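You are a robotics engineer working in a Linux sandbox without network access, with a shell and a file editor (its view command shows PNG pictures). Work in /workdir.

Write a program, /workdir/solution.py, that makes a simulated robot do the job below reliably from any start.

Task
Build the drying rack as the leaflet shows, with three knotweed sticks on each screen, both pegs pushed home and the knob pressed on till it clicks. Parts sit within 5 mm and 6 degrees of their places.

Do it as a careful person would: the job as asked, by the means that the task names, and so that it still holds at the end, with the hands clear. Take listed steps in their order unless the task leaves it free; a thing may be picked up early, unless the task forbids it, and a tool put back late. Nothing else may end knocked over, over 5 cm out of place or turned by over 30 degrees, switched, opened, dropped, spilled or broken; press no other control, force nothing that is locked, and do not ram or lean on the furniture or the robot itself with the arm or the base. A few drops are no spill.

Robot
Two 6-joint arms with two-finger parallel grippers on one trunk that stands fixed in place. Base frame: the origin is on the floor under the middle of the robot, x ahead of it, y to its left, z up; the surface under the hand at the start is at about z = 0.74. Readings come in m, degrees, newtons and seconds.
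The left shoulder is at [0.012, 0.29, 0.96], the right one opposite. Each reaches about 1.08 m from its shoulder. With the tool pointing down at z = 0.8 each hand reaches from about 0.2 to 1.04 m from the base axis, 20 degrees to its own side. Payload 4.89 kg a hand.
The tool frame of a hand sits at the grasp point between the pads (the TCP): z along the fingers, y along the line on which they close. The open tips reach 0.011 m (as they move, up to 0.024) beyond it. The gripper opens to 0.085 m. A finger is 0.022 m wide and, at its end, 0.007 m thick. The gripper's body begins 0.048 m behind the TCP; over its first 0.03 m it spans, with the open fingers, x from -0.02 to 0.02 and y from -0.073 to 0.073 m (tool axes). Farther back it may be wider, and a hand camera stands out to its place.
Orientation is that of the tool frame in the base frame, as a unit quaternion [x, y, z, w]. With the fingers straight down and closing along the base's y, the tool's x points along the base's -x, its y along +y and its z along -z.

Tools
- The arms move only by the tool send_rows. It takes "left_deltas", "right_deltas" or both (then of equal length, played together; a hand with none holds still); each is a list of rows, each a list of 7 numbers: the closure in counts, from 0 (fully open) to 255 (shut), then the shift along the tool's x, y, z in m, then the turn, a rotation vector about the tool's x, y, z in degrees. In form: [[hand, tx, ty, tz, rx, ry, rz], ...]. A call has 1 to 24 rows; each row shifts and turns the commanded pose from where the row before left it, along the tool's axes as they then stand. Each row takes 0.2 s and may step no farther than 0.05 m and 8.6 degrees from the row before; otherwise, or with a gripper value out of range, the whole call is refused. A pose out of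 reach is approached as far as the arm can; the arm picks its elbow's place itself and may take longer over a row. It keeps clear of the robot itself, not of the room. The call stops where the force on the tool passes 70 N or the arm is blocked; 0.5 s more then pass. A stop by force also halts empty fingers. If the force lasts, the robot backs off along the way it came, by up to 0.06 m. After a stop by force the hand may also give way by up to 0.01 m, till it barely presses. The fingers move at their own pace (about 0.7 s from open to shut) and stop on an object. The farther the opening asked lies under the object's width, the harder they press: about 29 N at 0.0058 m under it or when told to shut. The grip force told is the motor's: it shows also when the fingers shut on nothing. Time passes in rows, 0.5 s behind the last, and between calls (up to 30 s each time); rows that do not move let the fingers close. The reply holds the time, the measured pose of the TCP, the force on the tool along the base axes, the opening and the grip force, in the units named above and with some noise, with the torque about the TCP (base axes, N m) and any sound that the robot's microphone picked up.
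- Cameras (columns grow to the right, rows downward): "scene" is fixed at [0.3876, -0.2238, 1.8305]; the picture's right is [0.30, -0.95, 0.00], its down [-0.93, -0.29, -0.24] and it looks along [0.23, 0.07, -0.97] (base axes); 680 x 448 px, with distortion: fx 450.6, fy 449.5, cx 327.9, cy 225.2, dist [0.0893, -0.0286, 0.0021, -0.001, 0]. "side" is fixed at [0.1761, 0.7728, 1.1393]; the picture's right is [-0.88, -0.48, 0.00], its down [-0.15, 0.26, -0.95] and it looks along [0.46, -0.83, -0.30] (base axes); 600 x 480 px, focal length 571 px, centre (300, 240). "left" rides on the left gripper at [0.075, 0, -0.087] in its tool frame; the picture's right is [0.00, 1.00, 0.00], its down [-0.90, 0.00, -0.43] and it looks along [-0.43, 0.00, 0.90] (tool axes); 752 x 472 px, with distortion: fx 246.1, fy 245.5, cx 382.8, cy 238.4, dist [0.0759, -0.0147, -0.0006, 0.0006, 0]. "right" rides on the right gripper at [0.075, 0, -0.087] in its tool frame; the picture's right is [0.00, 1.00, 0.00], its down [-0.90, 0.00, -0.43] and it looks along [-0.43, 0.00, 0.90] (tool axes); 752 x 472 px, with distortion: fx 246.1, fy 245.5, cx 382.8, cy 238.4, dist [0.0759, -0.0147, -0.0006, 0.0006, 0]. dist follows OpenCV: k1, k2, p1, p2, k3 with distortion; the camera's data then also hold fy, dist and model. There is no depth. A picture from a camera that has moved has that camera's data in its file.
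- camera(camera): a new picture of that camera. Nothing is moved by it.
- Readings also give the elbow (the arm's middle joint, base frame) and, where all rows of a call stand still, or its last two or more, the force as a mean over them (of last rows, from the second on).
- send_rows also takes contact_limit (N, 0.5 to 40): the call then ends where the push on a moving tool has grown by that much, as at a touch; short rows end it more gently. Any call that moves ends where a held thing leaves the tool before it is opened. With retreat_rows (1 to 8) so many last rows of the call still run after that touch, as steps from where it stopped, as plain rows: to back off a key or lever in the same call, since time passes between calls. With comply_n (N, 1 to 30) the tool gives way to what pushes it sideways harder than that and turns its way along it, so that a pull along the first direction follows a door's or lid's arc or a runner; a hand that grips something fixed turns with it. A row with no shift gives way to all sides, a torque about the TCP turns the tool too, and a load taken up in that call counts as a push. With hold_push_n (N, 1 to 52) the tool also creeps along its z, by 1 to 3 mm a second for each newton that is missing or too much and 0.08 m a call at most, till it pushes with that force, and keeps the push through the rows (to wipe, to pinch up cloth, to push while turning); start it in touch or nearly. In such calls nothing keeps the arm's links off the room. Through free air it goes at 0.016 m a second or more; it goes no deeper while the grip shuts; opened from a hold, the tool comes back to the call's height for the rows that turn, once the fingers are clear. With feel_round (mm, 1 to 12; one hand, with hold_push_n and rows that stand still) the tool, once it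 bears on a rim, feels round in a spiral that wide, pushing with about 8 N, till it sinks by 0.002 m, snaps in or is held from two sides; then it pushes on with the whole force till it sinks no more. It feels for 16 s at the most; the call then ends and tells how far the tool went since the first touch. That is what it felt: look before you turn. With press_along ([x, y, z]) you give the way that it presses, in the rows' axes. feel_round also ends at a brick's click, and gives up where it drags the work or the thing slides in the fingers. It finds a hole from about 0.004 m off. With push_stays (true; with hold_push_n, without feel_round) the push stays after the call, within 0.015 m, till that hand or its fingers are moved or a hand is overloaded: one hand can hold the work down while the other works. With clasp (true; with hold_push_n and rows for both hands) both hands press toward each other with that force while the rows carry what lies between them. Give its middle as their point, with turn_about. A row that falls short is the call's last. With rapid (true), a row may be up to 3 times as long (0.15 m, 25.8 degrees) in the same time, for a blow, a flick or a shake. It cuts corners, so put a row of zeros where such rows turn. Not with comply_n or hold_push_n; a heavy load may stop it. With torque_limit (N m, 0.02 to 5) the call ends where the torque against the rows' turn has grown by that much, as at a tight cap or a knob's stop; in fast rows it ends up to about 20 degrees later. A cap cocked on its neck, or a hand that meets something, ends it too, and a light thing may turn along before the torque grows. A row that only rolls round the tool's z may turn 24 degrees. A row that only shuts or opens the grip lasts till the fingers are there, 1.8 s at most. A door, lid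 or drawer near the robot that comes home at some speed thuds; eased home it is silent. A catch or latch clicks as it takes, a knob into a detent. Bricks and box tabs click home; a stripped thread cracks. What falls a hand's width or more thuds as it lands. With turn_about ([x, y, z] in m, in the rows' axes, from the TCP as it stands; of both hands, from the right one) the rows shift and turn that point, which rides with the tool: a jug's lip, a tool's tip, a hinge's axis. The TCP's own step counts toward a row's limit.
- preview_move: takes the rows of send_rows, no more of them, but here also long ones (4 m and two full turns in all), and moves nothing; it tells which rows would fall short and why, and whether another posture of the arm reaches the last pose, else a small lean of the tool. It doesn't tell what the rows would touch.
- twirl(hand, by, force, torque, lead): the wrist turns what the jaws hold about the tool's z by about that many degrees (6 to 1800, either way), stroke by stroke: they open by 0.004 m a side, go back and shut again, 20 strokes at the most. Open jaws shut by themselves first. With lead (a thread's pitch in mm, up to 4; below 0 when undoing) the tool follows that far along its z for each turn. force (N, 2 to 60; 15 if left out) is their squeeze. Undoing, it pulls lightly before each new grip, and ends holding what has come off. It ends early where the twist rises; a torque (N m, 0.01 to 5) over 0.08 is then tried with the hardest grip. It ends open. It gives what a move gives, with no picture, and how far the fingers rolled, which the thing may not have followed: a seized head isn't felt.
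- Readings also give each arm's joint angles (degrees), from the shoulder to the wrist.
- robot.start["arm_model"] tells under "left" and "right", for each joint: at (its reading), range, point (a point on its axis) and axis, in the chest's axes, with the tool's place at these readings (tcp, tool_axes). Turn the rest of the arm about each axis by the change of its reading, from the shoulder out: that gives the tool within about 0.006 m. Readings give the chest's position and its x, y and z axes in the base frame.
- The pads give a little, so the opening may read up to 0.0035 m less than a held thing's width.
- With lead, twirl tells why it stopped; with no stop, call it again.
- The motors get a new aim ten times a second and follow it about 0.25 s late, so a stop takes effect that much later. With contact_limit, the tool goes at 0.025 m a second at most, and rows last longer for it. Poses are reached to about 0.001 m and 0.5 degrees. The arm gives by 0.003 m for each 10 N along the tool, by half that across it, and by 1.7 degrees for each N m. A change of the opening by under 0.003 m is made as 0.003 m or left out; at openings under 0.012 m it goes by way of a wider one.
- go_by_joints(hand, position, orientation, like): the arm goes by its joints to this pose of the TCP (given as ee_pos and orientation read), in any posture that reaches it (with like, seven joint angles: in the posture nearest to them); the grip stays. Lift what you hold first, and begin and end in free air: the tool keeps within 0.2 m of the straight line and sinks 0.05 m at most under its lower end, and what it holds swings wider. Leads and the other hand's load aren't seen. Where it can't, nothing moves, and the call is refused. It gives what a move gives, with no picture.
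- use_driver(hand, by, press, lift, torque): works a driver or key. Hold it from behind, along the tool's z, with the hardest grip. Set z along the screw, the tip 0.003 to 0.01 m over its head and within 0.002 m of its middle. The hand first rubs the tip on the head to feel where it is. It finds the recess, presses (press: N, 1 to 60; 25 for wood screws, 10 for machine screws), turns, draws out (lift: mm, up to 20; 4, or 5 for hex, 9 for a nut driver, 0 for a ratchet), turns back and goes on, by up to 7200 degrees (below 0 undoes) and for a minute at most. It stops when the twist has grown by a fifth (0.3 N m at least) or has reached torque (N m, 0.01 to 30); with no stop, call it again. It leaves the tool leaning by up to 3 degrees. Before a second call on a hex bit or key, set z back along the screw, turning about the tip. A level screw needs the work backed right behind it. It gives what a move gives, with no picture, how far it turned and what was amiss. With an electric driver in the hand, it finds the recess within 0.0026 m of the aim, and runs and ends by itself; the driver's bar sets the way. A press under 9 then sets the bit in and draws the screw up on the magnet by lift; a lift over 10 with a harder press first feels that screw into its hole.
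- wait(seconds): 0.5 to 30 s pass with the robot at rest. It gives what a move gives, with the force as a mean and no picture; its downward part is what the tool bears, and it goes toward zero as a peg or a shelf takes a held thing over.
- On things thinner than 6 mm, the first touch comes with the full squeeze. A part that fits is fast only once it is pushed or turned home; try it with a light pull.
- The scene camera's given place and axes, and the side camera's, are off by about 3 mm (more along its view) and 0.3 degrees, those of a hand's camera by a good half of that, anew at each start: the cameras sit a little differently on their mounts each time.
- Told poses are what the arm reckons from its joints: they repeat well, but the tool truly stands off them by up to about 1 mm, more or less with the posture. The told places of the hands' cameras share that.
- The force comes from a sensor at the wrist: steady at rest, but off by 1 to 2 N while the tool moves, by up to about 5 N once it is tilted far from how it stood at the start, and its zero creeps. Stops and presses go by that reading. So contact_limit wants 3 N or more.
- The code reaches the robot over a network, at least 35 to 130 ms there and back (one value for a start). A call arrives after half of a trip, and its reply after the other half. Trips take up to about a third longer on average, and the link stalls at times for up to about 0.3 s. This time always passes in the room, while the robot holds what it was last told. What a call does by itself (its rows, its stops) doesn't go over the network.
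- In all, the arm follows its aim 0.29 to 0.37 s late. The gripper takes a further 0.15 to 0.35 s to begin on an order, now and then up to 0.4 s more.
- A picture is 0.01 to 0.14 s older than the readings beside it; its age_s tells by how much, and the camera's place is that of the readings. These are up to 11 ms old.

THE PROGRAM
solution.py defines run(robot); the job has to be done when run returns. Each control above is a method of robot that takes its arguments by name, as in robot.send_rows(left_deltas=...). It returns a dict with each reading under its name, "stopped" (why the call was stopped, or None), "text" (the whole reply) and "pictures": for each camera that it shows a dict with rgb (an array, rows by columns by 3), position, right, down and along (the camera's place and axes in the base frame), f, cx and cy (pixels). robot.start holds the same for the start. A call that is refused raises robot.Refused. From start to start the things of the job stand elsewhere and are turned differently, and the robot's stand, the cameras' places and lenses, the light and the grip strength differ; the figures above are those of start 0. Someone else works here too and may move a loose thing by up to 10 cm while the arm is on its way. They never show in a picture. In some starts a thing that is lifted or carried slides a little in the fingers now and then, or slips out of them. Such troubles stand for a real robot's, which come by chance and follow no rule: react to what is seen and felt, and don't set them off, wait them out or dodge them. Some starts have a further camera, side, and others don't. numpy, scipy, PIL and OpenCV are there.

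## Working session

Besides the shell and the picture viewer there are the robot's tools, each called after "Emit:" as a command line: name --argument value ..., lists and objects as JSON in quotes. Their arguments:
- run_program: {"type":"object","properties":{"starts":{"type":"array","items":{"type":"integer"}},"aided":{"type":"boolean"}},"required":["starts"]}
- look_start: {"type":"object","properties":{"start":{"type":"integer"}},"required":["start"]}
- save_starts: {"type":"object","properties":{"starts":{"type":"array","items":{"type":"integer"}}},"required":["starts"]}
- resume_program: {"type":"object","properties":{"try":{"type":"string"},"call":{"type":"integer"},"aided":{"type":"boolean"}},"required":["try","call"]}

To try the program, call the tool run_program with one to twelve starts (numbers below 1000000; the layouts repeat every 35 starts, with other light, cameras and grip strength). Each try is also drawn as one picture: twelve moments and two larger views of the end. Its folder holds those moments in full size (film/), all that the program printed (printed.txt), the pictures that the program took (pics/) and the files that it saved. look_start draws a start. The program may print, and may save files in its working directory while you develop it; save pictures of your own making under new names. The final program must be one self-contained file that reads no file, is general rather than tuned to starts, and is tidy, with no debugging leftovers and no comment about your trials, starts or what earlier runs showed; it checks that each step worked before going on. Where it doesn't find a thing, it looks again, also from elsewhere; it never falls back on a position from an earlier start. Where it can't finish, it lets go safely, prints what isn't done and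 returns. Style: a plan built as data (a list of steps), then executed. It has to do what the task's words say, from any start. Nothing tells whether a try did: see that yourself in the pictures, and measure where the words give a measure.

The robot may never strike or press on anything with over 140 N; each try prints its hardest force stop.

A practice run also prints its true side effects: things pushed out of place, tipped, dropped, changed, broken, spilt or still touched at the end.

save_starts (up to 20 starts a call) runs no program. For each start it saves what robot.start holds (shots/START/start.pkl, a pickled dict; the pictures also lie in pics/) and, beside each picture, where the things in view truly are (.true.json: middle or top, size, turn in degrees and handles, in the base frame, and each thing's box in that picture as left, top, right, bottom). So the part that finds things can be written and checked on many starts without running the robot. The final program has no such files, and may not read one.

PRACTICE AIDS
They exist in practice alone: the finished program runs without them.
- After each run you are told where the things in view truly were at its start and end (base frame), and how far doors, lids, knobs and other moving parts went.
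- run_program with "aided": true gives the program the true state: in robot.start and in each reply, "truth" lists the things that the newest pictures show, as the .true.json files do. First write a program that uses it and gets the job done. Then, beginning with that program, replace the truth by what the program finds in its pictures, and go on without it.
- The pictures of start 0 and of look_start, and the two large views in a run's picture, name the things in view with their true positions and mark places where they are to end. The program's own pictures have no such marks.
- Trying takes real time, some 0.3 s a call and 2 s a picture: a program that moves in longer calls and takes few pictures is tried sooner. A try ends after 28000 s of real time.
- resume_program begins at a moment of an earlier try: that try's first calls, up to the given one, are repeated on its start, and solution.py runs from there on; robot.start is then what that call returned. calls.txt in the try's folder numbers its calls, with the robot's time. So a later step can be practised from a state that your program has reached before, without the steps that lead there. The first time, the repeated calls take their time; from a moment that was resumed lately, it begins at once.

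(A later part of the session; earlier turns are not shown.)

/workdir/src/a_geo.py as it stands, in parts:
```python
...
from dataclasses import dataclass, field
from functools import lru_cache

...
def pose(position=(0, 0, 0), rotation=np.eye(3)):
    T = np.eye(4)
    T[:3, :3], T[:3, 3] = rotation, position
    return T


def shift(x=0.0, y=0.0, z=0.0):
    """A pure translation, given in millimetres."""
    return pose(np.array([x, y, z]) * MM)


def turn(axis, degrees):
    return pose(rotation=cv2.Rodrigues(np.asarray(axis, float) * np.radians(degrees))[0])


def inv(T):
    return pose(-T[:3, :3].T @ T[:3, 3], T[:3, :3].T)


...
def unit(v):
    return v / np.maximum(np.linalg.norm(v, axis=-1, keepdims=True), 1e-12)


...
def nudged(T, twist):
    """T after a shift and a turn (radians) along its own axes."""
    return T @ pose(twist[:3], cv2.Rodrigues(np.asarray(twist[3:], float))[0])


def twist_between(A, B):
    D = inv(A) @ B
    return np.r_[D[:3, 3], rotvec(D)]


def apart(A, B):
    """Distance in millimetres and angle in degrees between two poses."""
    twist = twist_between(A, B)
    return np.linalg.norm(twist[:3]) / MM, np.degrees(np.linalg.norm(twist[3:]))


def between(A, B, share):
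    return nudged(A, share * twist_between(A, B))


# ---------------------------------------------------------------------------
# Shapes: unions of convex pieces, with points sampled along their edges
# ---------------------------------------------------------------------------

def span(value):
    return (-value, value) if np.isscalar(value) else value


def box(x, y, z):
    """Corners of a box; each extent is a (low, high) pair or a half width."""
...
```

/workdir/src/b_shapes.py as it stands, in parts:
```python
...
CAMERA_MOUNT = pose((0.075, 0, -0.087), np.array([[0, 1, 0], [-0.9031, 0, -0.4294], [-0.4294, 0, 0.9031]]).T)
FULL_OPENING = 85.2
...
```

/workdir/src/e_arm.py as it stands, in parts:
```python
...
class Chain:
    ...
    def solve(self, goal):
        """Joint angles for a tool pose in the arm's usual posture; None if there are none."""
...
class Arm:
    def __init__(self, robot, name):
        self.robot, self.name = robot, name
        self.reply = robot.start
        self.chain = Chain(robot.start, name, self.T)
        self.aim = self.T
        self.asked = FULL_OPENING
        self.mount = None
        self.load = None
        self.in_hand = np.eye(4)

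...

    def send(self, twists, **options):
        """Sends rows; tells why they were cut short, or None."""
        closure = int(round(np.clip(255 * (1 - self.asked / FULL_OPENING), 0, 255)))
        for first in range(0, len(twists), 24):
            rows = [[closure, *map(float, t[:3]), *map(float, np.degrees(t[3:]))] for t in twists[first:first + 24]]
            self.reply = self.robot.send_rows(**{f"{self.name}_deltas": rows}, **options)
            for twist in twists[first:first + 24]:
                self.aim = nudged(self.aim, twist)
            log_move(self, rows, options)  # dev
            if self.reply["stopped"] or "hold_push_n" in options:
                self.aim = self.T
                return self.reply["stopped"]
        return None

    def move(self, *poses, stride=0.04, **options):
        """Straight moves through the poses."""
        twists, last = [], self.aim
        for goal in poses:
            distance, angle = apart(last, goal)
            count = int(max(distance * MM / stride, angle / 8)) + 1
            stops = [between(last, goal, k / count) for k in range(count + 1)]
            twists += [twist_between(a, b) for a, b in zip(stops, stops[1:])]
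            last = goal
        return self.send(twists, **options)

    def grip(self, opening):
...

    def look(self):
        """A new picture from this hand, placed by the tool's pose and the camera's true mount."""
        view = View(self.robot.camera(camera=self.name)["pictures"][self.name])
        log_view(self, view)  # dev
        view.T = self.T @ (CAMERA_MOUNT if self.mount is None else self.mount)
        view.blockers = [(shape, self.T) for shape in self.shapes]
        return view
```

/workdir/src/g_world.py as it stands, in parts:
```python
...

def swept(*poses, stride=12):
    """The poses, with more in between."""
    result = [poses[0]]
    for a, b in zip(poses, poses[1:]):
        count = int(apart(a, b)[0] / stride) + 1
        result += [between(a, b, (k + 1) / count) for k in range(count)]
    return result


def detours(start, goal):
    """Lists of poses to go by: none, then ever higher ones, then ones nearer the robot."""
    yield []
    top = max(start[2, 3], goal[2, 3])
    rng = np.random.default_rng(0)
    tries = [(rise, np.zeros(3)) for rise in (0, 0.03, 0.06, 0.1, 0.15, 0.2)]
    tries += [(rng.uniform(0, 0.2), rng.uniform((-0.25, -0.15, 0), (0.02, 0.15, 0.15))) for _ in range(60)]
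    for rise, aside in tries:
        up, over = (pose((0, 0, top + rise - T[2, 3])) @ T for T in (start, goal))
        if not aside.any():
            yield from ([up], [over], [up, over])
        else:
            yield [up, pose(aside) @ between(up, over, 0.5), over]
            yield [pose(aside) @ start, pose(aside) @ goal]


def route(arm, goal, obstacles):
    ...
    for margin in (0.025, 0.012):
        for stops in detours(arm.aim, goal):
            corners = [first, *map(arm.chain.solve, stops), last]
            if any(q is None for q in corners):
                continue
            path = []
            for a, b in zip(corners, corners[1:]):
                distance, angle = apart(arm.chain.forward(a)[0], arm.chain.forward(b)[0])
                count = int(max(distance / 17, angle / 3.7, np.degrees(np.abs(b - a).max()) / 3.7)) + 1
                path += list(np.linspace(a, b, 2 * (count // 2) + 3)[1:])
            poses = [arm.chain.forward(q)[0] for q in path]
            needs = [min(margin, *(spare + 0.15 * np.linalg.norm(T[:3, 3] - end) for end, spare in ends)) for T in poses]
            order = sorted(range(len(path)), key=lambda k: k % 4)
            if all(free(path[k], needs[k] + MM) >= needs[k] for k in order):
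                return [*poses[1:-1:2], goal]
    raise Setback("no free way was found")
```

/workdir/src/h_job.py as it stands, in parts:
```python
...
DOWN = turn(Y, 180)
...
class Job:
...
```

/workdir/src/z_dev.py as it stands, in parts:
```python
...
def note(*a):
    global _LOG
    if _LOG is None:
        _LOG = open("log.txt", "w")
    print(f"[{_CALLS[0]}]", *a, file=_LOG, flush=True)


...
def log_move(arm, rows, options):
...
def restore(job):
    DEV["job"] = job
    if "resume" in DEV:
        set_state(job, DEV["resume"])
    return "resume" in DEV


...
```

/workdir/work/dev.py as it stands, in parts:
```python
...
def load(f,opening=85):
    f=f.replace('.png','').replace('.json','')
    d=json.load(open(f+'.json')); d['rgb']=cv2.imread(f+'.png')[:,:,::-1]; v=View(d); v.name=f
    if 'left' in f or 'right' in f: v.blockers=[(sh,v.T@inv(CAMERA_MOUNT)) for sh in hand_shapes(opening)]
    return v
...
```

```bash
cd /workdir && cat src/h_job.py src/z_dev.py; cat work/build.py
```

```text
# ---------------------------------------------------------------------------
# Carrying out the plan
# ---------------------------------------------------------------------------

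DOWN = turn(Y, 180)
PARKING = {"left": pose((0.36, 0.62, 1.10)) @ DOWN, "right": pose((0.36, -0.70, 1.10)) @ DOWN}
STATIONS = {"left": ((0.44, 0.32), (0.74, 0.32), (0.70, 0.03)), "right": ((0.42, -0.60), (0.74, -0.58), (0.76, -0.26), (0.44, -0.18))}
UNSEEN = (TABLE, pose((0, 0, 1.0)))
SURVEYED = (side_kind, leaflet_kind, *mat_kinds, base_kind, rail_kind, screen_kind, stick_kind, knob_kind, holder_kind, peg_kind)
HOVER = 50
SQUEEZE = 6.5
ATTEMPTS = 6
ROOM_WANTED = (1.4, 0.5, -0.8)


@dataclass
class Choice:
    """One way to do a step: poses are as in Handling."""
    thing: Thing
    arm: Arm
    grasp: np.ndarray
    spin: np.ndarray
    opening: float
    seat: np.ndarray


class Job:
    def __init__(self, robot):
        self.arms = [Arm(robot, name) for name in ("left", "right")]
        self.world = World()
        self.surveys = 0

    # Getting about

    def travel(self, arm, goal):
        for other in self.arms:
            if other is not arm and apart(other.aim, PARKING[other.name])[0] > 20:
                self.go(other, PARKING[other.name])
        self.go(arm, goal)

    def go(self, arm, goal):
        obstacles = self.world.placed(arm.load) + ([] if self.surveys else [UNSEEN])
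        stopped = arm.move(*route(arm, goal, obstacles), stride=0.048)
        if stopped:
            raise Setback(f"stopped on the way ({stopped})")

    # Looking

    def survey(self):
        """Looks over the whole table, each time from other places, and adds what is missing."""
        offset = turn(Z, (0, 60, -60)[self.surveys % 3]), pose(((0, 0, 0), (0.07, 0.08, 0.03), (-0.05, -0.07, -0.02))[self.surveys % 3])
        views = []
        for arm in self.arms:
            arm.grip(FULL_OPENING)
            own = []
            for x, y in STATIONS[arm.name]:
                self.travel(arm, offset[1] @ pose((x, y, 1.08)) @ offset[0] @ DOWN)
                own.append(arm.look())
            if arm.mount is None:
                arm.mount = calibrated_mount(own)
                for view in own:
                    view.T = view.T @ inv(CAMERA_MOUNT) @ arm.mount
            views += own
        self.surveys += 1
        self.discover(views, SURVEYED)

    def discover(self, views, kinds, area=WORK_AREA):
        world, finder = self.world, None
        for kind in kinds:
            missing = kind.count - sum(thing.kind is kind for thing in world.things)
            if missing:
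                finder = finder or Finder(views, [t.placed for t in world.things if t.kind is side_kind], area)
                for found in finder.find(kind, world.placed(), missing):
                    world.things.append(Thing(kind, found.T))
                    note("found", kind.name, brief(found))  # dev
                    if kind is side_kind:
                        world.fixtures.append((SIDE_HOLDER, found.T))
                        finder = None

    def sight(self, thing, views, doubt):
        """Refits a thing that should be about where it was."""
        result = judge(thing.kind, thing.T, views, self.world.placed(thing, *(arm.load for arm in self.arms)), doubt)
        note("sight", thing.name or thing.kind.name, brief(result, thing.T))  # dev
        if believed(result):
            thing.T = result.T
        return believed(result)

    def sight_rack(self, view, others, hosts):
        """Refits the rack as a whole, then the parts that are to take the next one."""
        built = self.world.built()
        frame = [thing for thing in built.values() if thing.kind in (base_kind, side_kind, rail_kind)]
        result = fit([thing.placed for thing in frame], [view], self.world.placed(*frame, *others), (2, 2, 0.7, 0.15, 0.15, 1))
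        note("rack", brief(result, frame[0].T))  # dev
        if result.edges < 0.25:
            raise Setback("the rack is not where it was")
        moved = result.T @ inv(frame[0].T)
        for thing in built.values():
            thing.T = moved @ thing.T
        for name in hosts:
            self.sight(built[name], [view], (0.5, 0.5, 0.4, 0.15, 0.15, 0.3))

    def sight_load(self, arm, view):
        """Finds how the part sits in the fingers: it can only slide and swing between the pads."""
        thing, width = arm.load, HANDLING[arm.load.kind].width
        if abs(arm.opening - width) > 3.5:
            raise Setback(f"the {thing.kind.name} is not in the fingers")
        pads = arm.T @ shift(z=tip_depth(width) - 8)
        results = [judge(thing.kind, arm.T @ arm.in_hand, [view], self.world.placed(thing), (loose, 0.3, loose, 0.3, loose, 0.3), pads)
                   for loose in (1.5, 5)]
        result = max(results, key=lambda r: r.edges + 0.03 * (r is results[0]))
        note("load", [brief(r, arm.T @ arm.in_hand) for r in results])  # dev
        if believed(result):
            arm.in_hand = inv(arm.T) @ result.T
        thing.T = arm.T @ arm.in_hand
        view.blockers.append(thing.placed)

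    # Choosing a part, a hand and a grasp

    def way(self, step, seat, in_hand):
        """The tool's poses on a part's way in, down to its seat."""
        target = self.world.target(step)
        offsets = [offset @ shift(z=-max(step.place[2, 3] / MM - 27, 0)) if step.kind is stick_kind else offset
                   for offset in HANDLING[step.kind].way_in]
        return [target @ offset @ seat @ inv(in_hand) for offset in (*offsets, np.eye(4))]

    def seat_room(self, step, arm, seat, in_hand, thing):
        way = self.way(step, seat, in_hand)
        poses = [*swept(*way, stride=25)[::-1], *swept(way[-1], self.way_out(step, way[-1]), stride=25)]
        return room(arm, poses, HANDLING[step.kind].release, self.world.placed(thing))

    def way_out(self, step, T):
        """Back along the fingers till the camera is above the sides."""
        top = self.world.built()["base"].T[2, 3] + 0.17
        return T @ shift(z=-max(45, (top - T[2, 3]) / MM - 35 if step.kind is stick_kind else 0))

    def pick_room(self, thing, arm, T, opening):
        obstacles = self.world.placed(thing)
        if thing.kind is stick_kind and thing.T[2, 3] > MAT_Z + 5.5 * MM:
            obstacles.append((CLEATS, thing.T))
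        poses = [*swept(T, T @ shift(z=-HOVER), stride=17), shift(z=HOVER) @ T]
        return room(arm, poses, opening, obstacles)

    def choose(self, step, things):
        """The first grasp that has room both where the part lies and where it is to go."""
        handling = HANDLING[step.kind]
        seat_room = lru_cache(maxsize=None)(
            lambda arm, g, s: self.seat_room(step, arm, handling.seats[s], inv(handling.grasps[g]), None))
        pick_room = lru_cache(maxsize=None)(
            lambda thing, arm, g, s, opening: self.pick_room(thing, arm, thing.T @ handling.spins[s] @ handling.grasps[g], opening))
        target = self.world.target(step)
        pairs = sorted(itertools.product(things, self.arms), key=lambda pair: sum(
            np.linalg.norm(T[:3, 3] - pair[1].chain.points[0]) for T in (pair[0].T, target)))
        for wanted in ROOM_WANTED:
            for g, (thing, arm) in itertools.product(range(len(handling.grasps)), pairs):
                seats = (s for s in range(len(handling.seats)) if seat_room(arm, g, s) >= wanted)
                picks = ((s, opening) for s in range(len(handling.spins)) for opening in handling.openings
                         if pick_room(thing, arm, g, s, opening) >= wanted)
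                seat = next(seats, None)
                pick = None if seat is None else next(picks, None)
                if pick:
                    note("choice", arm.name, "wanted", wanted, "grasp", g, "spin/opening", pick, "seat", seat)  # dev
                    return Choice(thing, arm, handling.grasps[g], handling.spins[pick[0]], pick[1], handling.seats[seat])
        raise Setback(f"no {step.kind.name} can be taken and set in")

    # Taking and setting a part

    def take(self, step):
        if not self.world.loose(step.kind):
            self.survey()
        choice = self.choose(step, self.world.loose(step.kind))
        thing, arm, handling = choice.thing, choice.arm, HANDLING[step.kind]
        arm.grip(choice.opening)
        self.travel(arm, thing.T @ choice.spin @ choice.grasp @ shift(z=-HOVER))
        if not self.sight(thing, [arm.look()], (2.5, 2.5, 2, 1.5, 1.5, 3)):
            self.world.things.remove(thing)
            raise Setback(f"the {step.kind.name} is not where it was")
        goal = thing.T @ choice.spin @ choice.grasp
        arm.move(goal @ shift(z=-22))
        stopped = arm.move(goal, contact_limit=6)
        if stopped and apart(arm.T, goal)[0] > 2:
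            arm.move(goal @ shift(z=-HOVER))
            raise Setback(f"the fingers met something on their way to the {step.kind.name}")
        arm.grip(handling.width - SQUEEZE)
        if abs(arm.opening - handling.width) > 3.5:
            arm.grip(choice.opening)
            arm.move(goal @ shift(z=-HOVER))
            raise Setback(f"the {step.kind.name} was not gripped")
        arm.load, arm.in_hand = thing, inv(choice.grasp)
        arm.move(shift(z=HOVER) @ arm.aim)
        return choice

    def set_in(self, step, choice):
        arm, thing, handling = choice.arm, choice.thing, HANDLING[step.kind]
        self.travel(arm, self.way(step, choice.seat, arm.in_hand)[0])
        for k in range(handling.looks):
            if k:
                arm.move(self.way(step, choice.seat, arm.in_hand)[k])
            view = arm.look()
            self.sight_load(arm, view)
            self.sight_rack(view, [thing], step.hosts)
        way = self.way(step, choice.seat, arm.in_hand)[handling.looks - 1:]
        arm.move(way[0])
        stopped = arm.move(*way[1:], contact_limit=handling.push)
        note("seated", stopped, (twist_between(way[-1], arm.T) * 1000).round(1))  # dev
        if stopped and apart(arm.T, way[-1])[0] > 3:
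            raise GiveUp("blocked")
        arm.grip(handling.release)
        arm.load = None
        arm.move(self.way_out(step, arm.aim))

    def check(self, step, choice):
        thing, view = choice.thing, choice.arm.look()
        thing.T = self.world.target(step)
        self.sight_rack(view, [], ())
        thing.T = self.world.target(step)
        seen = self.sight(thing, [view], (2, 2, 1.5, 1, 1, 2))
        distance, angle = apart(thing.T, self.world.target(step))
        note("check", seen, round(distance, 1), round(angle, 1))  # dev
        thing.name, thing.place = step.name, step.place

    def adopt_base(self):
        """Takes the side of the base that faces the robot, or else its left, as the rack's front."""
        base = self.world.loose(base_kind)[0]
        base.name, base.place = "base", np.eye(4)
        if base.T[:3, 1] @ (1, -0.6, 0) < 0:
            base.T = base.T @ HALF_TURN

    def do(self, step):
        for _ in range(ATTEMPTS):
            try:
                choice = self.take(step)
                self.set_in(step, choice)
                self.check(step, choice)
                return
            except Setback as setback:
                print(f"{step.name}: {setback}")
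                if any(arm.load for arm in self.arms):
                    raise GiveUp("load")
        raise GiveUp(step.name)


class GiveUp(Exception):
    pass


def run(robot):
    job = Job(robot)
    if not restore(job):  # dev
        job.survey()
        job.adopt_base()
    for step in PLAN:
        if step.name in job.world.built():  # dev
            continue  # dev
        checkpoint(job, step)  # dev
        job.do(step)
    for arm in job.arms:
        job.go(arm, PARKING[arm.name])


# ---- dev harness (not in the final build) ----
import os, pickle, time, json, traceback
_LOG = None
_CALLS = [0]
_T0 = time.time()
DEV = {}
np.set_printoptions(precision=3, suppress=True, linewidth=200, legacy="1.25")
KINDS = [side_kind, leaflet_kind, *mat_kinds, base_kind, rail_kind, screen_kind, stick_kind, knob_kind, holder_kind, peg_kind]


def note(*a):
    global _LOG
    if _LOG is None:
        _LOG = open("log.txt", "w")
    print(f"[{_CALLS[0]}]", *a, file=_LOG, flush=True)


def brief(r, old=None):
    s = f"e{r.edges:.2f} c{r.colour:.2f} n{r.count} at {(r.T[:3, 3] * 1000).round(1).tolist()} h{heading(r.T[:, 0]):.1f}"
    if old is not None:
        s += f" d{((r.T[:3, 3] - old[:3, 3]) * 1000).round(1).tolist()} r{np.degrees(rotvec(r.T @ inv(old))).round(1).tolist()}"
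    return s


def log_move(arm, rows, options):
    r = arm.reply
    sound = [l for l in r["text"].splitlines() if any(w in l.lower() for w in ("sound", "click", "thud", "heard", "fell", "short"))]
    e = (arm.T[:3, 3] - arm.aim[:3, 3]) * 1000
    note("  mv", arm.name[0], len(rows), options or "", "t", r["time_s"], (arm.T[:3, 3] * 1000).round(1).tolist(), "err", e.round(1).tolist(), round(apart(arm.T, arm.aim)[1], 2),
         "F", arm.reading("force").tolist(), "w", round(arm.opening, 1), r["stopped"] or "", *sound)
    if r["stopped"]:
        note("  TEXT", r["text"][:400].replace("\n", " | "))


def log_view(arm, view):
    told = view.T @ inv(CAMERA_MOUNT)
    note("  pic", arm.name[0], "told-tool", ((told[:3, 3] - arm.T[:3, 3]) * 1000).round(2).tolist(), round(apart(told, arm.T)[1], 2))
    job = DEV["job"]
    with open("views.pkl", "ab") as f:
        pickle.dump(dict(call=_CALLS[0], arm=arm.name, T=arm.T, opening=arm.opening, **state_of(job)), f)


def state_of(job):
    w = job.world
    return dict(things=[(KINDS.index(t.kind), t.T, t.name, t.place) for t in w.things], fixtures=[T for _, T in w.fixtures[1:]],
                surveys=job.surveys, arms=[dict(aim=a.aim, asked=a.asked, mount=a.mount, in_hand=a.in_hand,
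                                                load=w.things.index(a.load) if a.load in w.things else None) for a in job.arms])


def set_state(job, s):
    w = job.world
    w.things = [Thing(KINDS[k], T, name, place) for k, T, name, place in s["things"]]
    w.fixtures[1:] = [(SIDE_HOLDER, T) for T in s["fixtures"]]
    job.surveys = s["surveys"]
    for a, d in zip(job.arms, s["arms"]):
        a.aim, a.asked, a.mount, a.in_hand = d["aim"], d["asked"], d["mount"], d["in_hand"]
        a.load = None if d["load"] is None else w.things[d["load"]]


def checkpoint(job, step):
    note("STEP", step.name, "cpu %.0f real %.0f" % (time.process_time(), time.time() - _T0))
    pickle.dump(dict(state_of(job), start=DEV["start"]), open(f"state_{_CALLS[0]}.pkl", "wb"))
    if DEV.get("until") == step.name:
        raise KeyboardInterrupt


def restore(job):
    DEV["job"] = job
    if "resume" in DEV:
        set_state(job, DEV["resume"])
    return "resume" in DEV


class Counting:
    def __init__(self, robot):
        self._r, self.start, self.Refused = robot, dict(robot.start), robot.Refused

    def __getattr__(self, name):
        def call(*a, **k):
            _CALLS[0] += 1
            return getattr(self._r, name)(*a, **k)
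        return call


_run = run


def run(robot):
    robot = Counting(robot)
    if os.path.exists("/workdir/work/dev.json"):
        DEV.update(json.load(open("/workdir/work/dev.json")))
    if DEV.get("state"):
        DEV["resume"] = pickle.load(open(DEV["state"], "rb"))
        _CALLS[0] = int(DEV["state"].split("_")[-1][:-4])
        first = DEV["resume"]["start"]
        now = dict(robot.start)
        _init = Arm.__init__

        def init(self, r, name):
            r.start = first
            _init(self, r, name)
            self.reply = now
        Arm.__init__ = init
        DEV["start"] = first
    else:
        DEV["start"] = {k: v for k, v in robot.start.items() if k != "pictures"}
    try:
        if DEV.get("script"):
            exec(open(DEV["script"]).read(), dict(globals(), robot=robot))
        else:
            _run(robot)
    except KeyboardInterrupt:
        pass
    except Exception:
        note(traceback.format_exc())
        print(traceback.format_exc()[-300:])
    note("END cpu %.0f real %.0f" % (time.process_time(), time.time() - _T0))
import sys,glob,json,re
final='final' in sys.argv
out=''
for f in sorted(glob.glob('/workdir/src/*.py')):
    if final and 'z_dev' in f: continue
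    s=open(f).read()
    if final: s=''.join(l for l in s.splitlines(True) if not l.rstrip().endswith('# dev'))
    out+=s
compile(out,'solution.py','exec')
open('/workdir/solution.py','w').write(out)
json.dump(dict(a.split('=',1) for a in sys.argv[1:] if '=' in a),open('/workdir/work/dev.json','w'))
print('built',len(out.splitlines()),'lines', 'final' if final else 'dev')
```

```bash
cd /workdir
python - <<'E'
import re
p='/workdir/src/e_arm.py'
s=open(p).read()
a=s.index('    def send(self'); b=s.index('    def look(self')
s=s[:a]+'''    def send(self, twists, **options):
        """Sends rows; tells why they were cut short, or None."""
        closure = int(round(np.clip(255 * (1 - self.asked / FULL_OPENING), 0, 255)))
        rows = [[closure, *map(float, t[:3]), *map(float, np.degrees(t[3:]))] for t in twists]
        goal = reduce(nudged, twists, self.T)  # dev
        self.reply = self.robot.send_rows(**{f"{self.name}_deltas": rows}, **options)
        log_move(self, rows, options, goal)  # dev
        return self.reply["stopped"]

    def move(self, *poses, stride=40, **options):
        """Straight moves through the poses; each call starts from where the tool is measured to be."""
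        stops = swept(self.T, *poses, stride=stride)[1:]
        for first in range(0, len(stops), 24):
            chunk = [self.T, *stops[first:first + 24]]
            stopped = self.send([twist_between(a, b) for a, b in zip(chunk, chunk[1:])], **options)
            if stopped:
                return stopped
        return None

    def grip(self, opening):
        if opening != self.asked:
            self.asked = opening
            self.send([np.zeros(6)])

'''+s[b:]
s=s.replace('        self.aim = self.T\n        self.asked','        self.asked')
open(p,'w').write(s)

p='/workdir/src/g_world.py'
s=open(p).read()
a=s.index('def swept('); b=s.index('def detours')
s=s[:a]+s[b:]
s=s.replace('arm.aim','arm.T')
open(p,'w').write(s)

p='/workdir/src/a_geo.py'
s=open(p).read()
s=s.replace('from functools import lru_cache','from functools import lru_cache, reduce')
s=s.replace('''    return nudged(A, share * twist_between(A, B))
''','''    return nudged(A, share * twist_between(A, B))


def swept(*poses, stride):
    """The poses, with so many in between that no step is over `stride` millimetres or 7.5 degrees."""
    result = [poses[0]]
    for a, b in zip(poses, poses[1:]):
        distance, angle = apart(a, b)
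        count = int(max(distance / stride, angle / 7.5)) + 1
        result += [between(a, b, (k + 1) / count) for k in range(count)]
    return result
''')
open(p,'w').write(s)

p='/workdir/src/h_job.py'
s=open(p).read()
s=s.replace('arm.aim','arm.T').replace('other.aim','other.T').replace('stride=0.048','stride=45')
open(p,'w').write(s)

p='/workdir/src/z_dev.py'
s=open(p).read()
s=s.replace('def log_move(arm, rows, options):','def log_move(arm, rows, options, goal):').replace('arm.aim','goal')
s=s.replace('aim=a.aim, ','').replace('a.aim, a.asked, a.mount, a.in_hand = d["aim"], ','a.asked, a.mount, a.in_hand = ')
open(p,'w').write(s)
E
sed -i 's/angle \/ 3.7, np.degrees(np.abs(b - a).max()) \/ 3.7/angle \/ 3.5, np.degrees(np.abs(b - a).max()) \/ 3.5/; s/distance \/ 17/distance \/ 20/' src/g_world.py
ls runs/009_start0; cat runs/009_start0/pics/*029_right.json | head -30; python work/build.py state=/workdir/runs/009_start0/state_16.pkl "until=middle screen"
```

```text
calls.txt
film
film.png
log.txt
pics
printed.txt
solution.py
state_16.pkl
views.pkl
built 1422 lines devcat: 'runs/009_start0/pics/*029_right.json': No such file or directory
```

Emit:
resume_program --try "009_start0" --call 16

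```text
start 0: the program ran to its end; ended at 71 s after 18 calls; force stops 0; side effects: dr side0 is still touched; picture: runs/010_start0/film.png
truly, at the start (base frame, m): drying rack base middle [0.741, -0.054, 0.756], turned -96.0 degrees; rack side middle [0.585, -0.444, 0.848], turned -90.0 degrees; rack side middle [0.735, -0.436, 0.848], turned 90.0 degrees; top rail middle [0.619, -0.366, 0.755], turned 179.0 degrees; peeled knotweed stick middle [0.535, -0.255, 0.757], turned -90.0 degrees; peeled knotweed stick middle [0.566, -0.255, 0.757], turned -90.0 degrees; peeled knotweed stick middle [0.597, -0.255, 0.757], turned -90.0 degrees; peeled knotweed stick middle [0.628, -0.255, 0.757], turned -90.0 degrees; peeled knotweed stick middle [0.905, -0.336, 0.748], turned -36.0 degrees; peeled knotweed stick middle [0.69, -0.255, 0.757], turned -90.0 degrees; peeled knotweed stick middle [0.592, -0.142, 0.748], turned 43.0 degrees; peeled knotweed stick middle [0.752, -0.255, 0.757], turned -90.0 degrees; peeled knotweed stick middle [0.783, -0.255, 0.757], turned -90.0 degrees; slatted screen middle [0.556, 0.111, 0.76], turned 28.0 degrees; slatted screen middle [0.73, 0.15, 0.76], turned -90.0 degrees; slatted screen middle [0.73, 0.303, 0.76], turned -90.0 degrees
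truly, at the end (base frame, m): drying rack base middle [0.741, -0.054, 0.756], turned -96.0 degrees; rack side middle [0.749, 0.008, 0.87], turned -96.0 degrees; rack side middle [0.735, -0.436, 0.848], turned 90.0 degrees; top rail middle [0.619, -0.366, 0.755], turned 179.0 degrees; peeled knotweed stick middle [0.535, -0.255, 0.757], turned -90.0 degrees; peeled knotweed stick middle [0.566, -0.255, 0.757], turned -90.0 degrees; peeled knotweed stick middle [0.597, -0.255, 0.757], turned -90.0 degrees; peeled knotweed stick middle [0.628, -0.255, 0.757], turned -90.0 degrees; peeled knotweed stick middle [0.905, -0.336, 0.748], turned -36.0 degrees; peeled knotweed stick middle [0.69, -0.255, 0.757], turned -90.0 degrees; peeled knotweed stick middle [0.592, -0.142, 0.748], turned 43.0 degrees; peeled knotweed stick middle [0.752, -0.255, 0.757], turned -90.0 degrees; peeled knotweed stick middle [0.783, -0.255, 0.757], turned -90.0 degrees; slatted screen middle [0.556, 0.111, 0.76], turned 28.0 degrees; slatted screen middle [0.73, 0.15, 0.76], turned -90.0 degrees; slatted screen middle [0.73, 0.303, 0.76], turned -90.0 degrees
 _run(robot)
    ~~~~^^^^^^^
  File "solution.py", line 1301, in run
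    job.do(step)
    ~~~~~~^^^^^^
  File "solution.py", line 1278, in do
    self.set_in(step, choice)
    ~~~~~~~~~~~^^^^^^^^^^^^^^
  File "solution.py", line 1252, in set_in
    raise GiveUp("blocked")
<run_path>.GiveUp: blocked
```

```bash
cd /workdir && cut -c1-250 runs/010_start0/log.txt | head -40; ls runs/010_start0/pics; cat runs/010_start0/calls.txt | tail -8 | cut -c1-400
```

```text
[16] STEP first side cpu 1 real 36
[16] choice right wanted 1.4 grasp 0 spin/opening (0, 32) seat 0
[17]   mv r 1  t 31.2 [440.4, -179.8, 1079.9] err [-0.1, 0.3, -0.1] 0.0 F [0.2, 0.4, 0.4] w 31.9 
[18]   mv r 24  t 36.8 [577.8, -405.3, 1004.4] err [-0.3, 0.0, 0.2] 0.44 F [-0.3, -0.2, 0.0] w 31.9 
[19]   mv r 3  t 38.1 [585.8, -439.9, 994.2] err [0.4, -0.3, 0.5] 0.4 F [0.2, -0.1, 0.0] w 31.9 
[20]   pic r told-tool [0.88, -0.55, 0.52] 0.29
[20] sight side e0.63 c0.75 n172 at [584.4, -440.3, 773.1] h-90.0 d[-0.2, -0.4, -1.1] r[0.1, -0.4, 0.3]
[21]   mv r 1  t 39.3 [583.4, -439.5, 963.5] err [-0.4, 0.9, -1.1] 0.22 F [0.4, -0.4, 0.4] w 31.9 
[22]   mv r 1 {'contact_limit': 6} t 40.9 [584.0, -441.2, 943.1] err [0.2, -0.9, 0.5] 0.62 F [0.3, 0.0, 0.8] w 31.9 
[23]   mv r 1  t 42.2 [584.0, -441.2, 943.1] err [0.0, 0.0, 0.0] 0.11 F [0.2, -0.1, 0.9] w 10.1 
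[24]   mv r 2  t 43.4 [584.4, -441.4, 993.1] err [0.4, -0.2, 0.0] 0.11 F [-0.2, 0.3, -0.8] w 10.1 
[25]   mv r 24  t 49.3 [648.9, -376.4, 1134.9] err [-0.2, 0.3, 0.1] 0.27 F [-0.1, -0.5, -0.2] w 10.1 
[26]   mv r 24  t 54.9 [713.9, -269.1, 1105.8] err [-0.3, 0.3, 0.6] 0.29 F [0.2, -0.3, -0.3] w 10.1 
[27]   mv r 24  t 60.4 [750.6, -139.0, 1059.2] err [0.2, -0.3, -0.0] 0.31 F [-0.2, -0.4, -0.3] w 10.1 
[28]   mv r 24  t 66.0 [749.1, 6.0, 999.0] err [-0.1, 0.5, 0.3] 0.22 F [0.3, 0.2, -0.6] w 10.1 
[29]   mv r 1  t 67.0 [748.5, 11.3, 996.0] err [0.2, -0.3, 0.1] 0.42 F [0.0, 0.0, -0.8] w 10.1 
[30]   pic r told-tool [0.42, -0.62, 0.7] 0.2
[30] load ['e0.58 c0.73 n133 at [746.6, 13.0, 824.2] h-95.9 d[-0.6, 0.3, -2.3] r[0.1, 0.5, -0.0]', 'e0.58 c0.73 n132 at [746.6, 13.0, 824.0] h-95.9 d[-0.6, 0.3, -2.5] r[0.1, 0.4, -0.0]']
[30] rack e0.81 c0.00 n193 at [741.3, -53.7, 772.0] h-95.6 d[0.7, 0.2, 0.7] r[0.0, -0.0, 0.1]
[30] sight base e0.81 c0.84 n193 at [741.3, -53.7, 772.1] h-95.6 d[0.0, 0.0, 0.1] r[0.0, -0.0, -0.0]
[31]   mv r 1  t 68.2 [747.4, 11.9, 974.7] err [-0.3, -0.0, 0.7] 0.26 F [-0.3, -0.1, -0.2] w 10.1 
[32]   pic r told-tool [0.39, -0.76, 0.65] 0.29
[32] load ['e0.58 c0.74 n132 at [747.4, 12.8, 802.5] h-95.4 d[-0.1, -0.1, -0.4] r[-0.0, -0.0, 0.0]', 'e0.58 c0.75 n132 at [747.4, 12.7, 802.2] h-95.4 d[-0.1, -0.1, -0.7] r[-0.1, -0.1, 0.0]']
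[32] rack e0.82 c0.00 n195 at [741.7, -53.7, 771.8] h-95.7 d[0.4, 0.0, -0.3] r[0.0, -0.0, -0.2]
[32] sight base e0.82 c0.84 n195 at [741.6, -53.7, 771.8] h-95.7 d[-0.0, -0.0, -0.0] r[0.0, -0.0, -0.0]
[33]   mv r 1  t 69.4 [748.3, 12.1, 973.8] err [-0.1, 0.3, -0.3] 0.52 F [0.0, -0.4, -0.3] w 10.1 
[34]   mv r 1 {'contact_limit': 6.0} t 70.8 [748.9, 12.2, 967.6] err [0.6, 0.4, 23.5] 0.43 F [-0.5, -0.7, 1.0] w 10.1 stopped in row 1 (right hand): the force on the tool changed by as much as was asked; the commanded pose now lies on the row's line,
[34]   TEXT time_s: 70.8 | left_ee_pos: [0.36, 0.62, 1.0994] | left_orientation: [0.0, 1.0, 0.0, 0.0] | left_force: [-0.3, -0.1, 0.1] | left_moment: [0.02, -0.06, 0.01] | left_grip_width: 0.0852 | left_finger_force: 0.1 | left_joint angles: [-55.5, -
[34] seated stopped in row 1 (right hand): the force on the tool changed by as much as was asked; the commanded pose now lies on the row's line, as far along as the tool got [  0.6  -0.5 -23.5  -5.7   4.6   1.5]
[34] Traceback (most recent call last):
  File "solution.py", line 1416, in run
    _run(robot)
    ~~~~^^^^^^^
  File "solution.py", line 1301, in run
    job.do(step)
    ~~~~~~^^^^^^
  File "solution.py", line 1278, in do
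    self.set_in(step, choice)
    ~~~~~~~~~~~^^^^^^^^^^^^^^
  File "solution.py", line 1252, in set_in
022_right.json
022_right.png
027_right.json
027_right.png
042_right.json
042_right.png
044_right.json
044_right.png
27 60.4 s send_rows
28 66.0 s send_rows
29 67.0 s send_rows
30 67.1 s camera
31 68.2 s send_rows
32 68.3 s camera
33 69.4 s send_rows
34 70.8 s send_rows
```

```bash
cd /workdir && cat work/dev.py | head -80; ls runs/010_start0/film; cat runs/010_start0/pics/044_right.json; grep TEXT runs/010_start0/log.txt
```

```text
import sys,json,glob,time,pickle,os
for _f in sorted(glob.glob('/workdir/src/*.py')): exec(compile(open(_f).read(),_f,'exec'))
np.set_printoptions(precision=3,suppress=True,linewidth=170)
def load(f,opening=85):
    f=f.replace('.png','').replace('.json','')
    d=json.load(open(f+'.json')); d['rgb']=cv2.imread(f+'.png')[:,:,::-1]; v=View(d); v.name=f
    if 'left' in f or 'right' in f: v.blockers=[(sh,v.T@inv(CAMERA_MOUNT)) for sh in hand_shapes(opening)]
    return v
def truth(s):
    T={}
    for c in ['scene','left','right','side']:
        try: d=json.load(open(f'/workdir/shots/{s}/pics/000_{c}.true.json'))
        except: continue
        for t in d['things']: T[(t['name'],tuple(t['centre']))]=t
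    return list(T.values())
def img(v): return np.clip(255*(v.rgb/255)**0.8,0,255).astype(np.uint8)[:,:,::-1].copy()
def draw(shape,T,views,others=(),tile=400,pad=15,text=""):
    ims=[]
    for v in views:
        o=Outline(shape,T,v,others,3,saturation)
        if not len(o.local): continue
        lo=o.pixels.min(0)-pad; hi=o.pixels.max(0)+pad; s=tile/(hi-lo).max()
        A=np.array([[s,0,-lo[0]*s],[0,s,-lo[1]*s]])
        im=cv2.warpAffine(img(v),A,(tile,tile),flags=cv2.INTER_CUBIC)
        for p,b in zip((o.pixels-lo)*s,o.bare): cv2.circle(im,(int(p[0]*8),int(p[1]*8)),7,(255,0,0) if b else (0,255,255),-1,cv2.LINE_AA,3)
        cv2.putText(im,text,(3,14),0,0.45,(0,0,255),1)
        ims.append(im)
    return ims
def tiles(ims,cols,out='/workdir/work/m.png'):
    ims=ims+[0*ims[0]]*(-len(ims)%cols)
    cv2.imwrite(out,np.vstack([np.hstack(ims[i:i+cols]) for i in range(0,len(ims),cols)]))
def survey(s): return [load(f) for f in sorted(glob.glob(f'/workdir/runs/007_start{s}/pics/*.png')) if 'scene' not in f and 'side' not in f and '000_' not in f]
def calib(V):
    for h in ('left','right'):
        W=[v for v in V if h in v.name]
        if W:
            m=calibrated_mount(W)
            for v in W: v.T=v.T@inv(CAMERA_MOUNT)@m
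    return V
00_0s.png
01_6s.png
02_12s.png
03_17s.png
04_23s.png
05_29s.png
06_42s.png
07_49s.png
08_55s.png
09_60s.png
10_66s.png
11_71s.png
{"position": [0.8224, 0.0042, 1.0624], "right": [-0.091, -0.9958, -0.0015], "down": [-0.8997, 0.0814, 0.4287], "along": [-0.4269, 0.0403, -0.9034], "f": 246.1, "cx": 382.8, "cy": 238.4, "fy": 245.5, "dist": [0.0759, -0.0147, -0.0006, 0.0006, 0], "model": "radial", "age_s": 0.087}[34]   TEXT time_s: 70.8 | left_ee_pos: [0.36, 0.62, 1.0994] | left_orientation: [0.0, 1.0, 0.0, 0.0] | left_force: [-0.3, -0.1, 0.1] | left_moment: [0.02, -0.06, 0.01] | left_grip_width: 0.0852 | left_finger_force: 0.1 | left_joint angles: [-55.5, -21.7, 0.0, 113.6, 91.9, 90.0, -55.5] | left_elbow: [-0.0229, 0.287, 1.3549] | right_ee_pos: [0.7489, 0.0122, 0.9676] | right_orientation: [0.999, -0.051, 0.004, 0.002] | right_force: [
```

View /workdir/runs/010_start0/film.png

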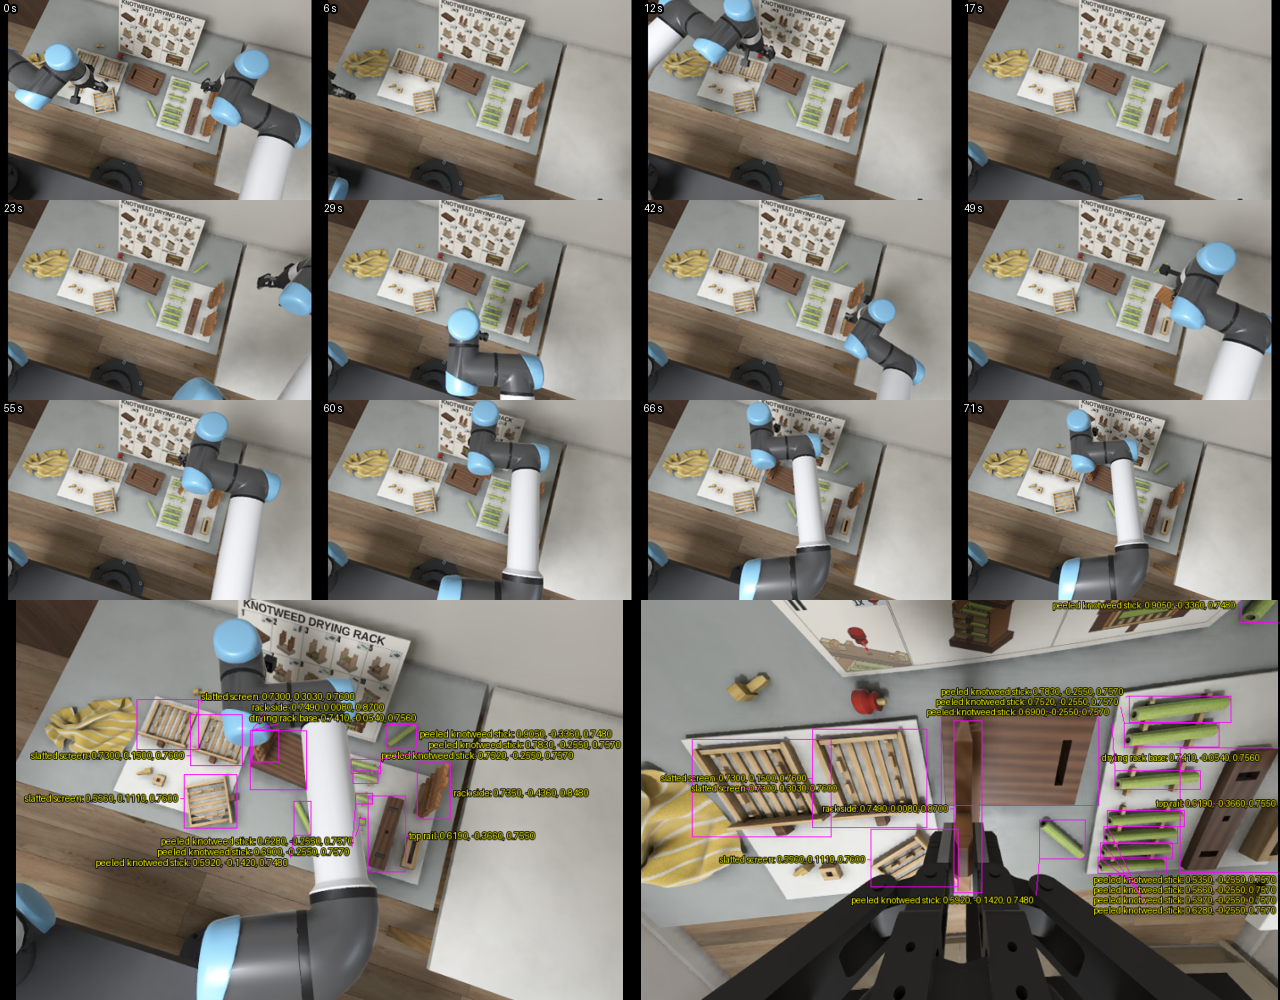

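View /workdir/runs/010_start0/pics/044_right.png

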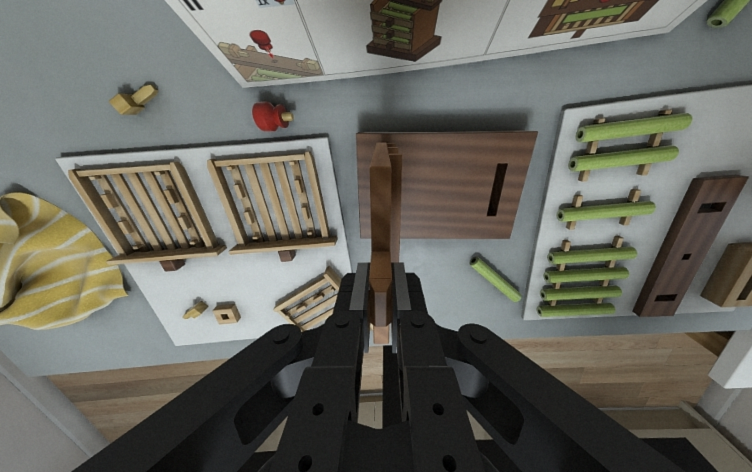

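```bash
cd /workdir && python -c "
import json
d=json.load(open('shots/0/pics/000_scene.true.json'))
for t in d['things'][:4]: print(t)
print([k for k in d])
"
cat > work/x1.py <<'E'
job = Job(robot); restore(job)
L, R = job.arms
job.arms[1].asked = 3.5
def aimcam(eye, at):
    z = unit(np.array(at) - np.array(eye)); x = unit(np.cross(z, Z)); y = np.cross(z, x)
    return pose(eye, np.array([x, y, z]).T) @ inv(CAMERA_MOUNT)
R.move(shift(z=8) @ R.T)
for eye in ((0.72, 0.17, 0.90), (0.60, 0.06, 0.88)):
    G = aimcam(eye, (0.748, 0.012, 0.85))
    note(G, L.chain.solve(G))
E
python - <<'E'
import sys; sys.path.insert(0,'/workdir/work')
exec(open('/workdir/work/dev.py').read())
print(np.degrees(np.arctan2(236,246)), np.degrees(np.arctan2(376,246)))
E
```

```text
{'name': 'drying rack base', 'centre': [0.741, -0.054, 0.756], 'size': [0.19, 0.124, 0.032], 'yaw': -96.0, 'tilt': 0, 'foot_top_z': [0.74, 0.772], 'box': [262, 141, 351, 215]}
{'name': 'rack side', 'centre': [0.585, -0.444, 0.848], 'size': [0.018, 0.11, 0.197], 'yaw': -90.0, 'tilt': 0, 'foot_top_z': [0.75, 0.947], 'box': [435, 255, 468, 307]}
{'name': 'rack side', 'centre': [0.735, -0.436, 0.848], 'size': [0.018, 0.11, 0.197], 'yaw': 90.0, 'tilt': 0, 'foot_top_z': [0.75, 0.947], 'box': [449, 199, 471, 245]}
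{'name': 'top rail', 'centre': [0.619, -0.366, 0.755], 'size': [0.2, 0.044, 0.012], 'yaw': 179.0, 'tilt': 0, 'foot_top_z': [0.749, 0.761], 'box': [394, 219, 436, 304]}
['time_s', 'things']
43.81146139079119 56.80506885989523
```

```bash
cd /workdir && cat > work/x1.py <<'E'
job = Job(robot); restore(job)
L, R = job.arms
R.asked = 3.5
L.move(pose((0.70, 0.30, 1.0)) @ DOWN)
L.move(pose((0.70, 0.13, 0.83)) @ turn(X, -35) @ DOWN)
v = L.look()
R.move(shift(z=10) @ R.T)
v = L.look()
v = R.look()
E
python work/build.py state=/workdir/runs/009_start0/state_16.pkl script=/workdir/work/x1.py
```

```text
built 1422 lines dev
```

Emit:
resume_program --try "010_start0" --call 34

```text
start 0: the program ran to its end; ended at 80 s after 6 calls; force stops 0; side effects: dr side0 is still touched; picture: runs/011_start0/film.png
truly, at the start (base frame, m): drying rack base middle [0.741, -0.054, 0.756], turned -96.0 degrees; rack side middle [0.585, -0.444, 0.848], turned -90.0 degrees; rack side middle [0.735, -0.436, 0.848], turned 90.0 degrees; top rail middle [0.619, -0.366, 0.755], turned 179.0 degrees; peeled knotweed stick middle [0.535, -0.255, 0.757], turned -90.0 degrees; peeled knotweed stick middle [0.566, -0.255, 0.757], turned -90.0 degrees; peeled knotweed stick middle [0.597, -0.255, 0.757], turned -90.0 degrees; peeled knotweed stick middle [0.628, -0.255, 0.757], turned -90.0 degrees; peeled knotweed stick middle [0.905, -0.336, 0.748], turned -36.0 degrees; peeled knotweed stick middle [0.69, -0.255, 0.757], turned -90.0 degrees; peeled knotweed stick middle [0.592, -0.142, 0.748], turned 43.0 degrees; peeled knotweed stick middle [0.752, -0.255, 0.757], turned -90.0 degrees; peeled knotweed stick middle [0.783, -0.255, 0.757], turned -90.0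 degrees; slatted screen middle [0.556, 0.111, 0.76], turned 28.0 degrees; slatted screen middle [0.73, 0.15, 0.76], turned -90.0 degrees; slatted screen middle [0.73, 0.303, 0.76], turned -90.0 degrees
truly, at the end (base frame, m): drying rack base middle [0.741, -0.054, 0.756], turned -96.0 degrees; rack side middle [0.749, 0.008, 0.88], turned -96.0 degrees; rack side middle [0.735, -0.436, 0.848], turned 90.0 degrees; top rail middle [0.619, -0.366, 0.755], turned 179.0 degrees; peeled knotweed stick middle [0.535, -0.255, 0.757], turned -90.0 degrees; peeled knotweed stick middle [0.566, -0.255, 0.757], turned -90.0 degrees; peeled knotweed stick middle [0.597, -0.255, 0.757], turned -90.0 degrees; peeled knotweed stick middle [0.628, -0.255, 0.757], turned -90.0 degrees; peeled knotweed stick middle [0.905, -0.336, 0.748], turned -36.0 degrees; peeled knotweed stick middle [0.69, -0.255, 0.757], turned -90.0 degrees; peeled knotweed stick middle [0.592, -0.142, 0.748], turned 43.0 degrees; peeled knotweed stick middle [0.752, -0.255, 0.757], turned -90.0 degrees; peeled knotweed stick middle [0.783, -0.255, 0.757], turned -90.0 degrees; slatted screen middle [0.556, 0.111, 0.76], turned 28.0 degrees; slatted screen middle [0.73, 0.15, 0.76], turned -90.0 degrees; slatted screen middle [0.73, 0.303, 0.76], turned -90.0 degrees
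```

```bash
cd /workdir && cut -c1-200 runs/011_start0/log.txt; ls runs/011_start0/pics; python - <<'E'
import cv2,glob,numpy as np
f=sorted(glob.glob('/workdir/runs/011_start0/pics/*left.png'))
ims=[cv2.resize(cv2.imread(x)[40:300,220:560],None,fx=2.2,fy=2.2,interpolation=cv2.INTER_CUBIC) for x in f[-2:]]
cv2.imwrite('/workdir/work/m.png',np.clip(255*(np.hstack(ims)/255)**0.7,0,255).astype(np.uint8))
E
```

```text
[17]   mv l 12  t 75.2 [698.9, 300.3, 1000.5] err [-1.1, 0.3, 0.5] 0.0 F [-0.2, 0.2, 0.5] w 85.2 
[18]   mv l 7  t 78.3 [701.0, 129.1, 828.9] err [1.0, -0.9, -1.1] 0.23 F [-0.5, 0.1, 1.0] w 85.2 
[19]   pic l told-tool [0.53, -0.18, -0.57] 0.19
[20]   mv r 1  t 79.4 [748.5, 11.5, 974.3] err [0.1, -0.2, -0.7] 0.0 F [-0.1, 0.2, -0.6] w 10.1 
[21]   pic l told-tool [0.54, -0.18, -0.46] 0.18
[22]   pic r told-tool [0.5, -0.55, 1.16] 0.26
[22] END cpu 1 real 105
053_left.json
053_left.png
055_left.json
055_left.png
056_right.json
056_right.png
```

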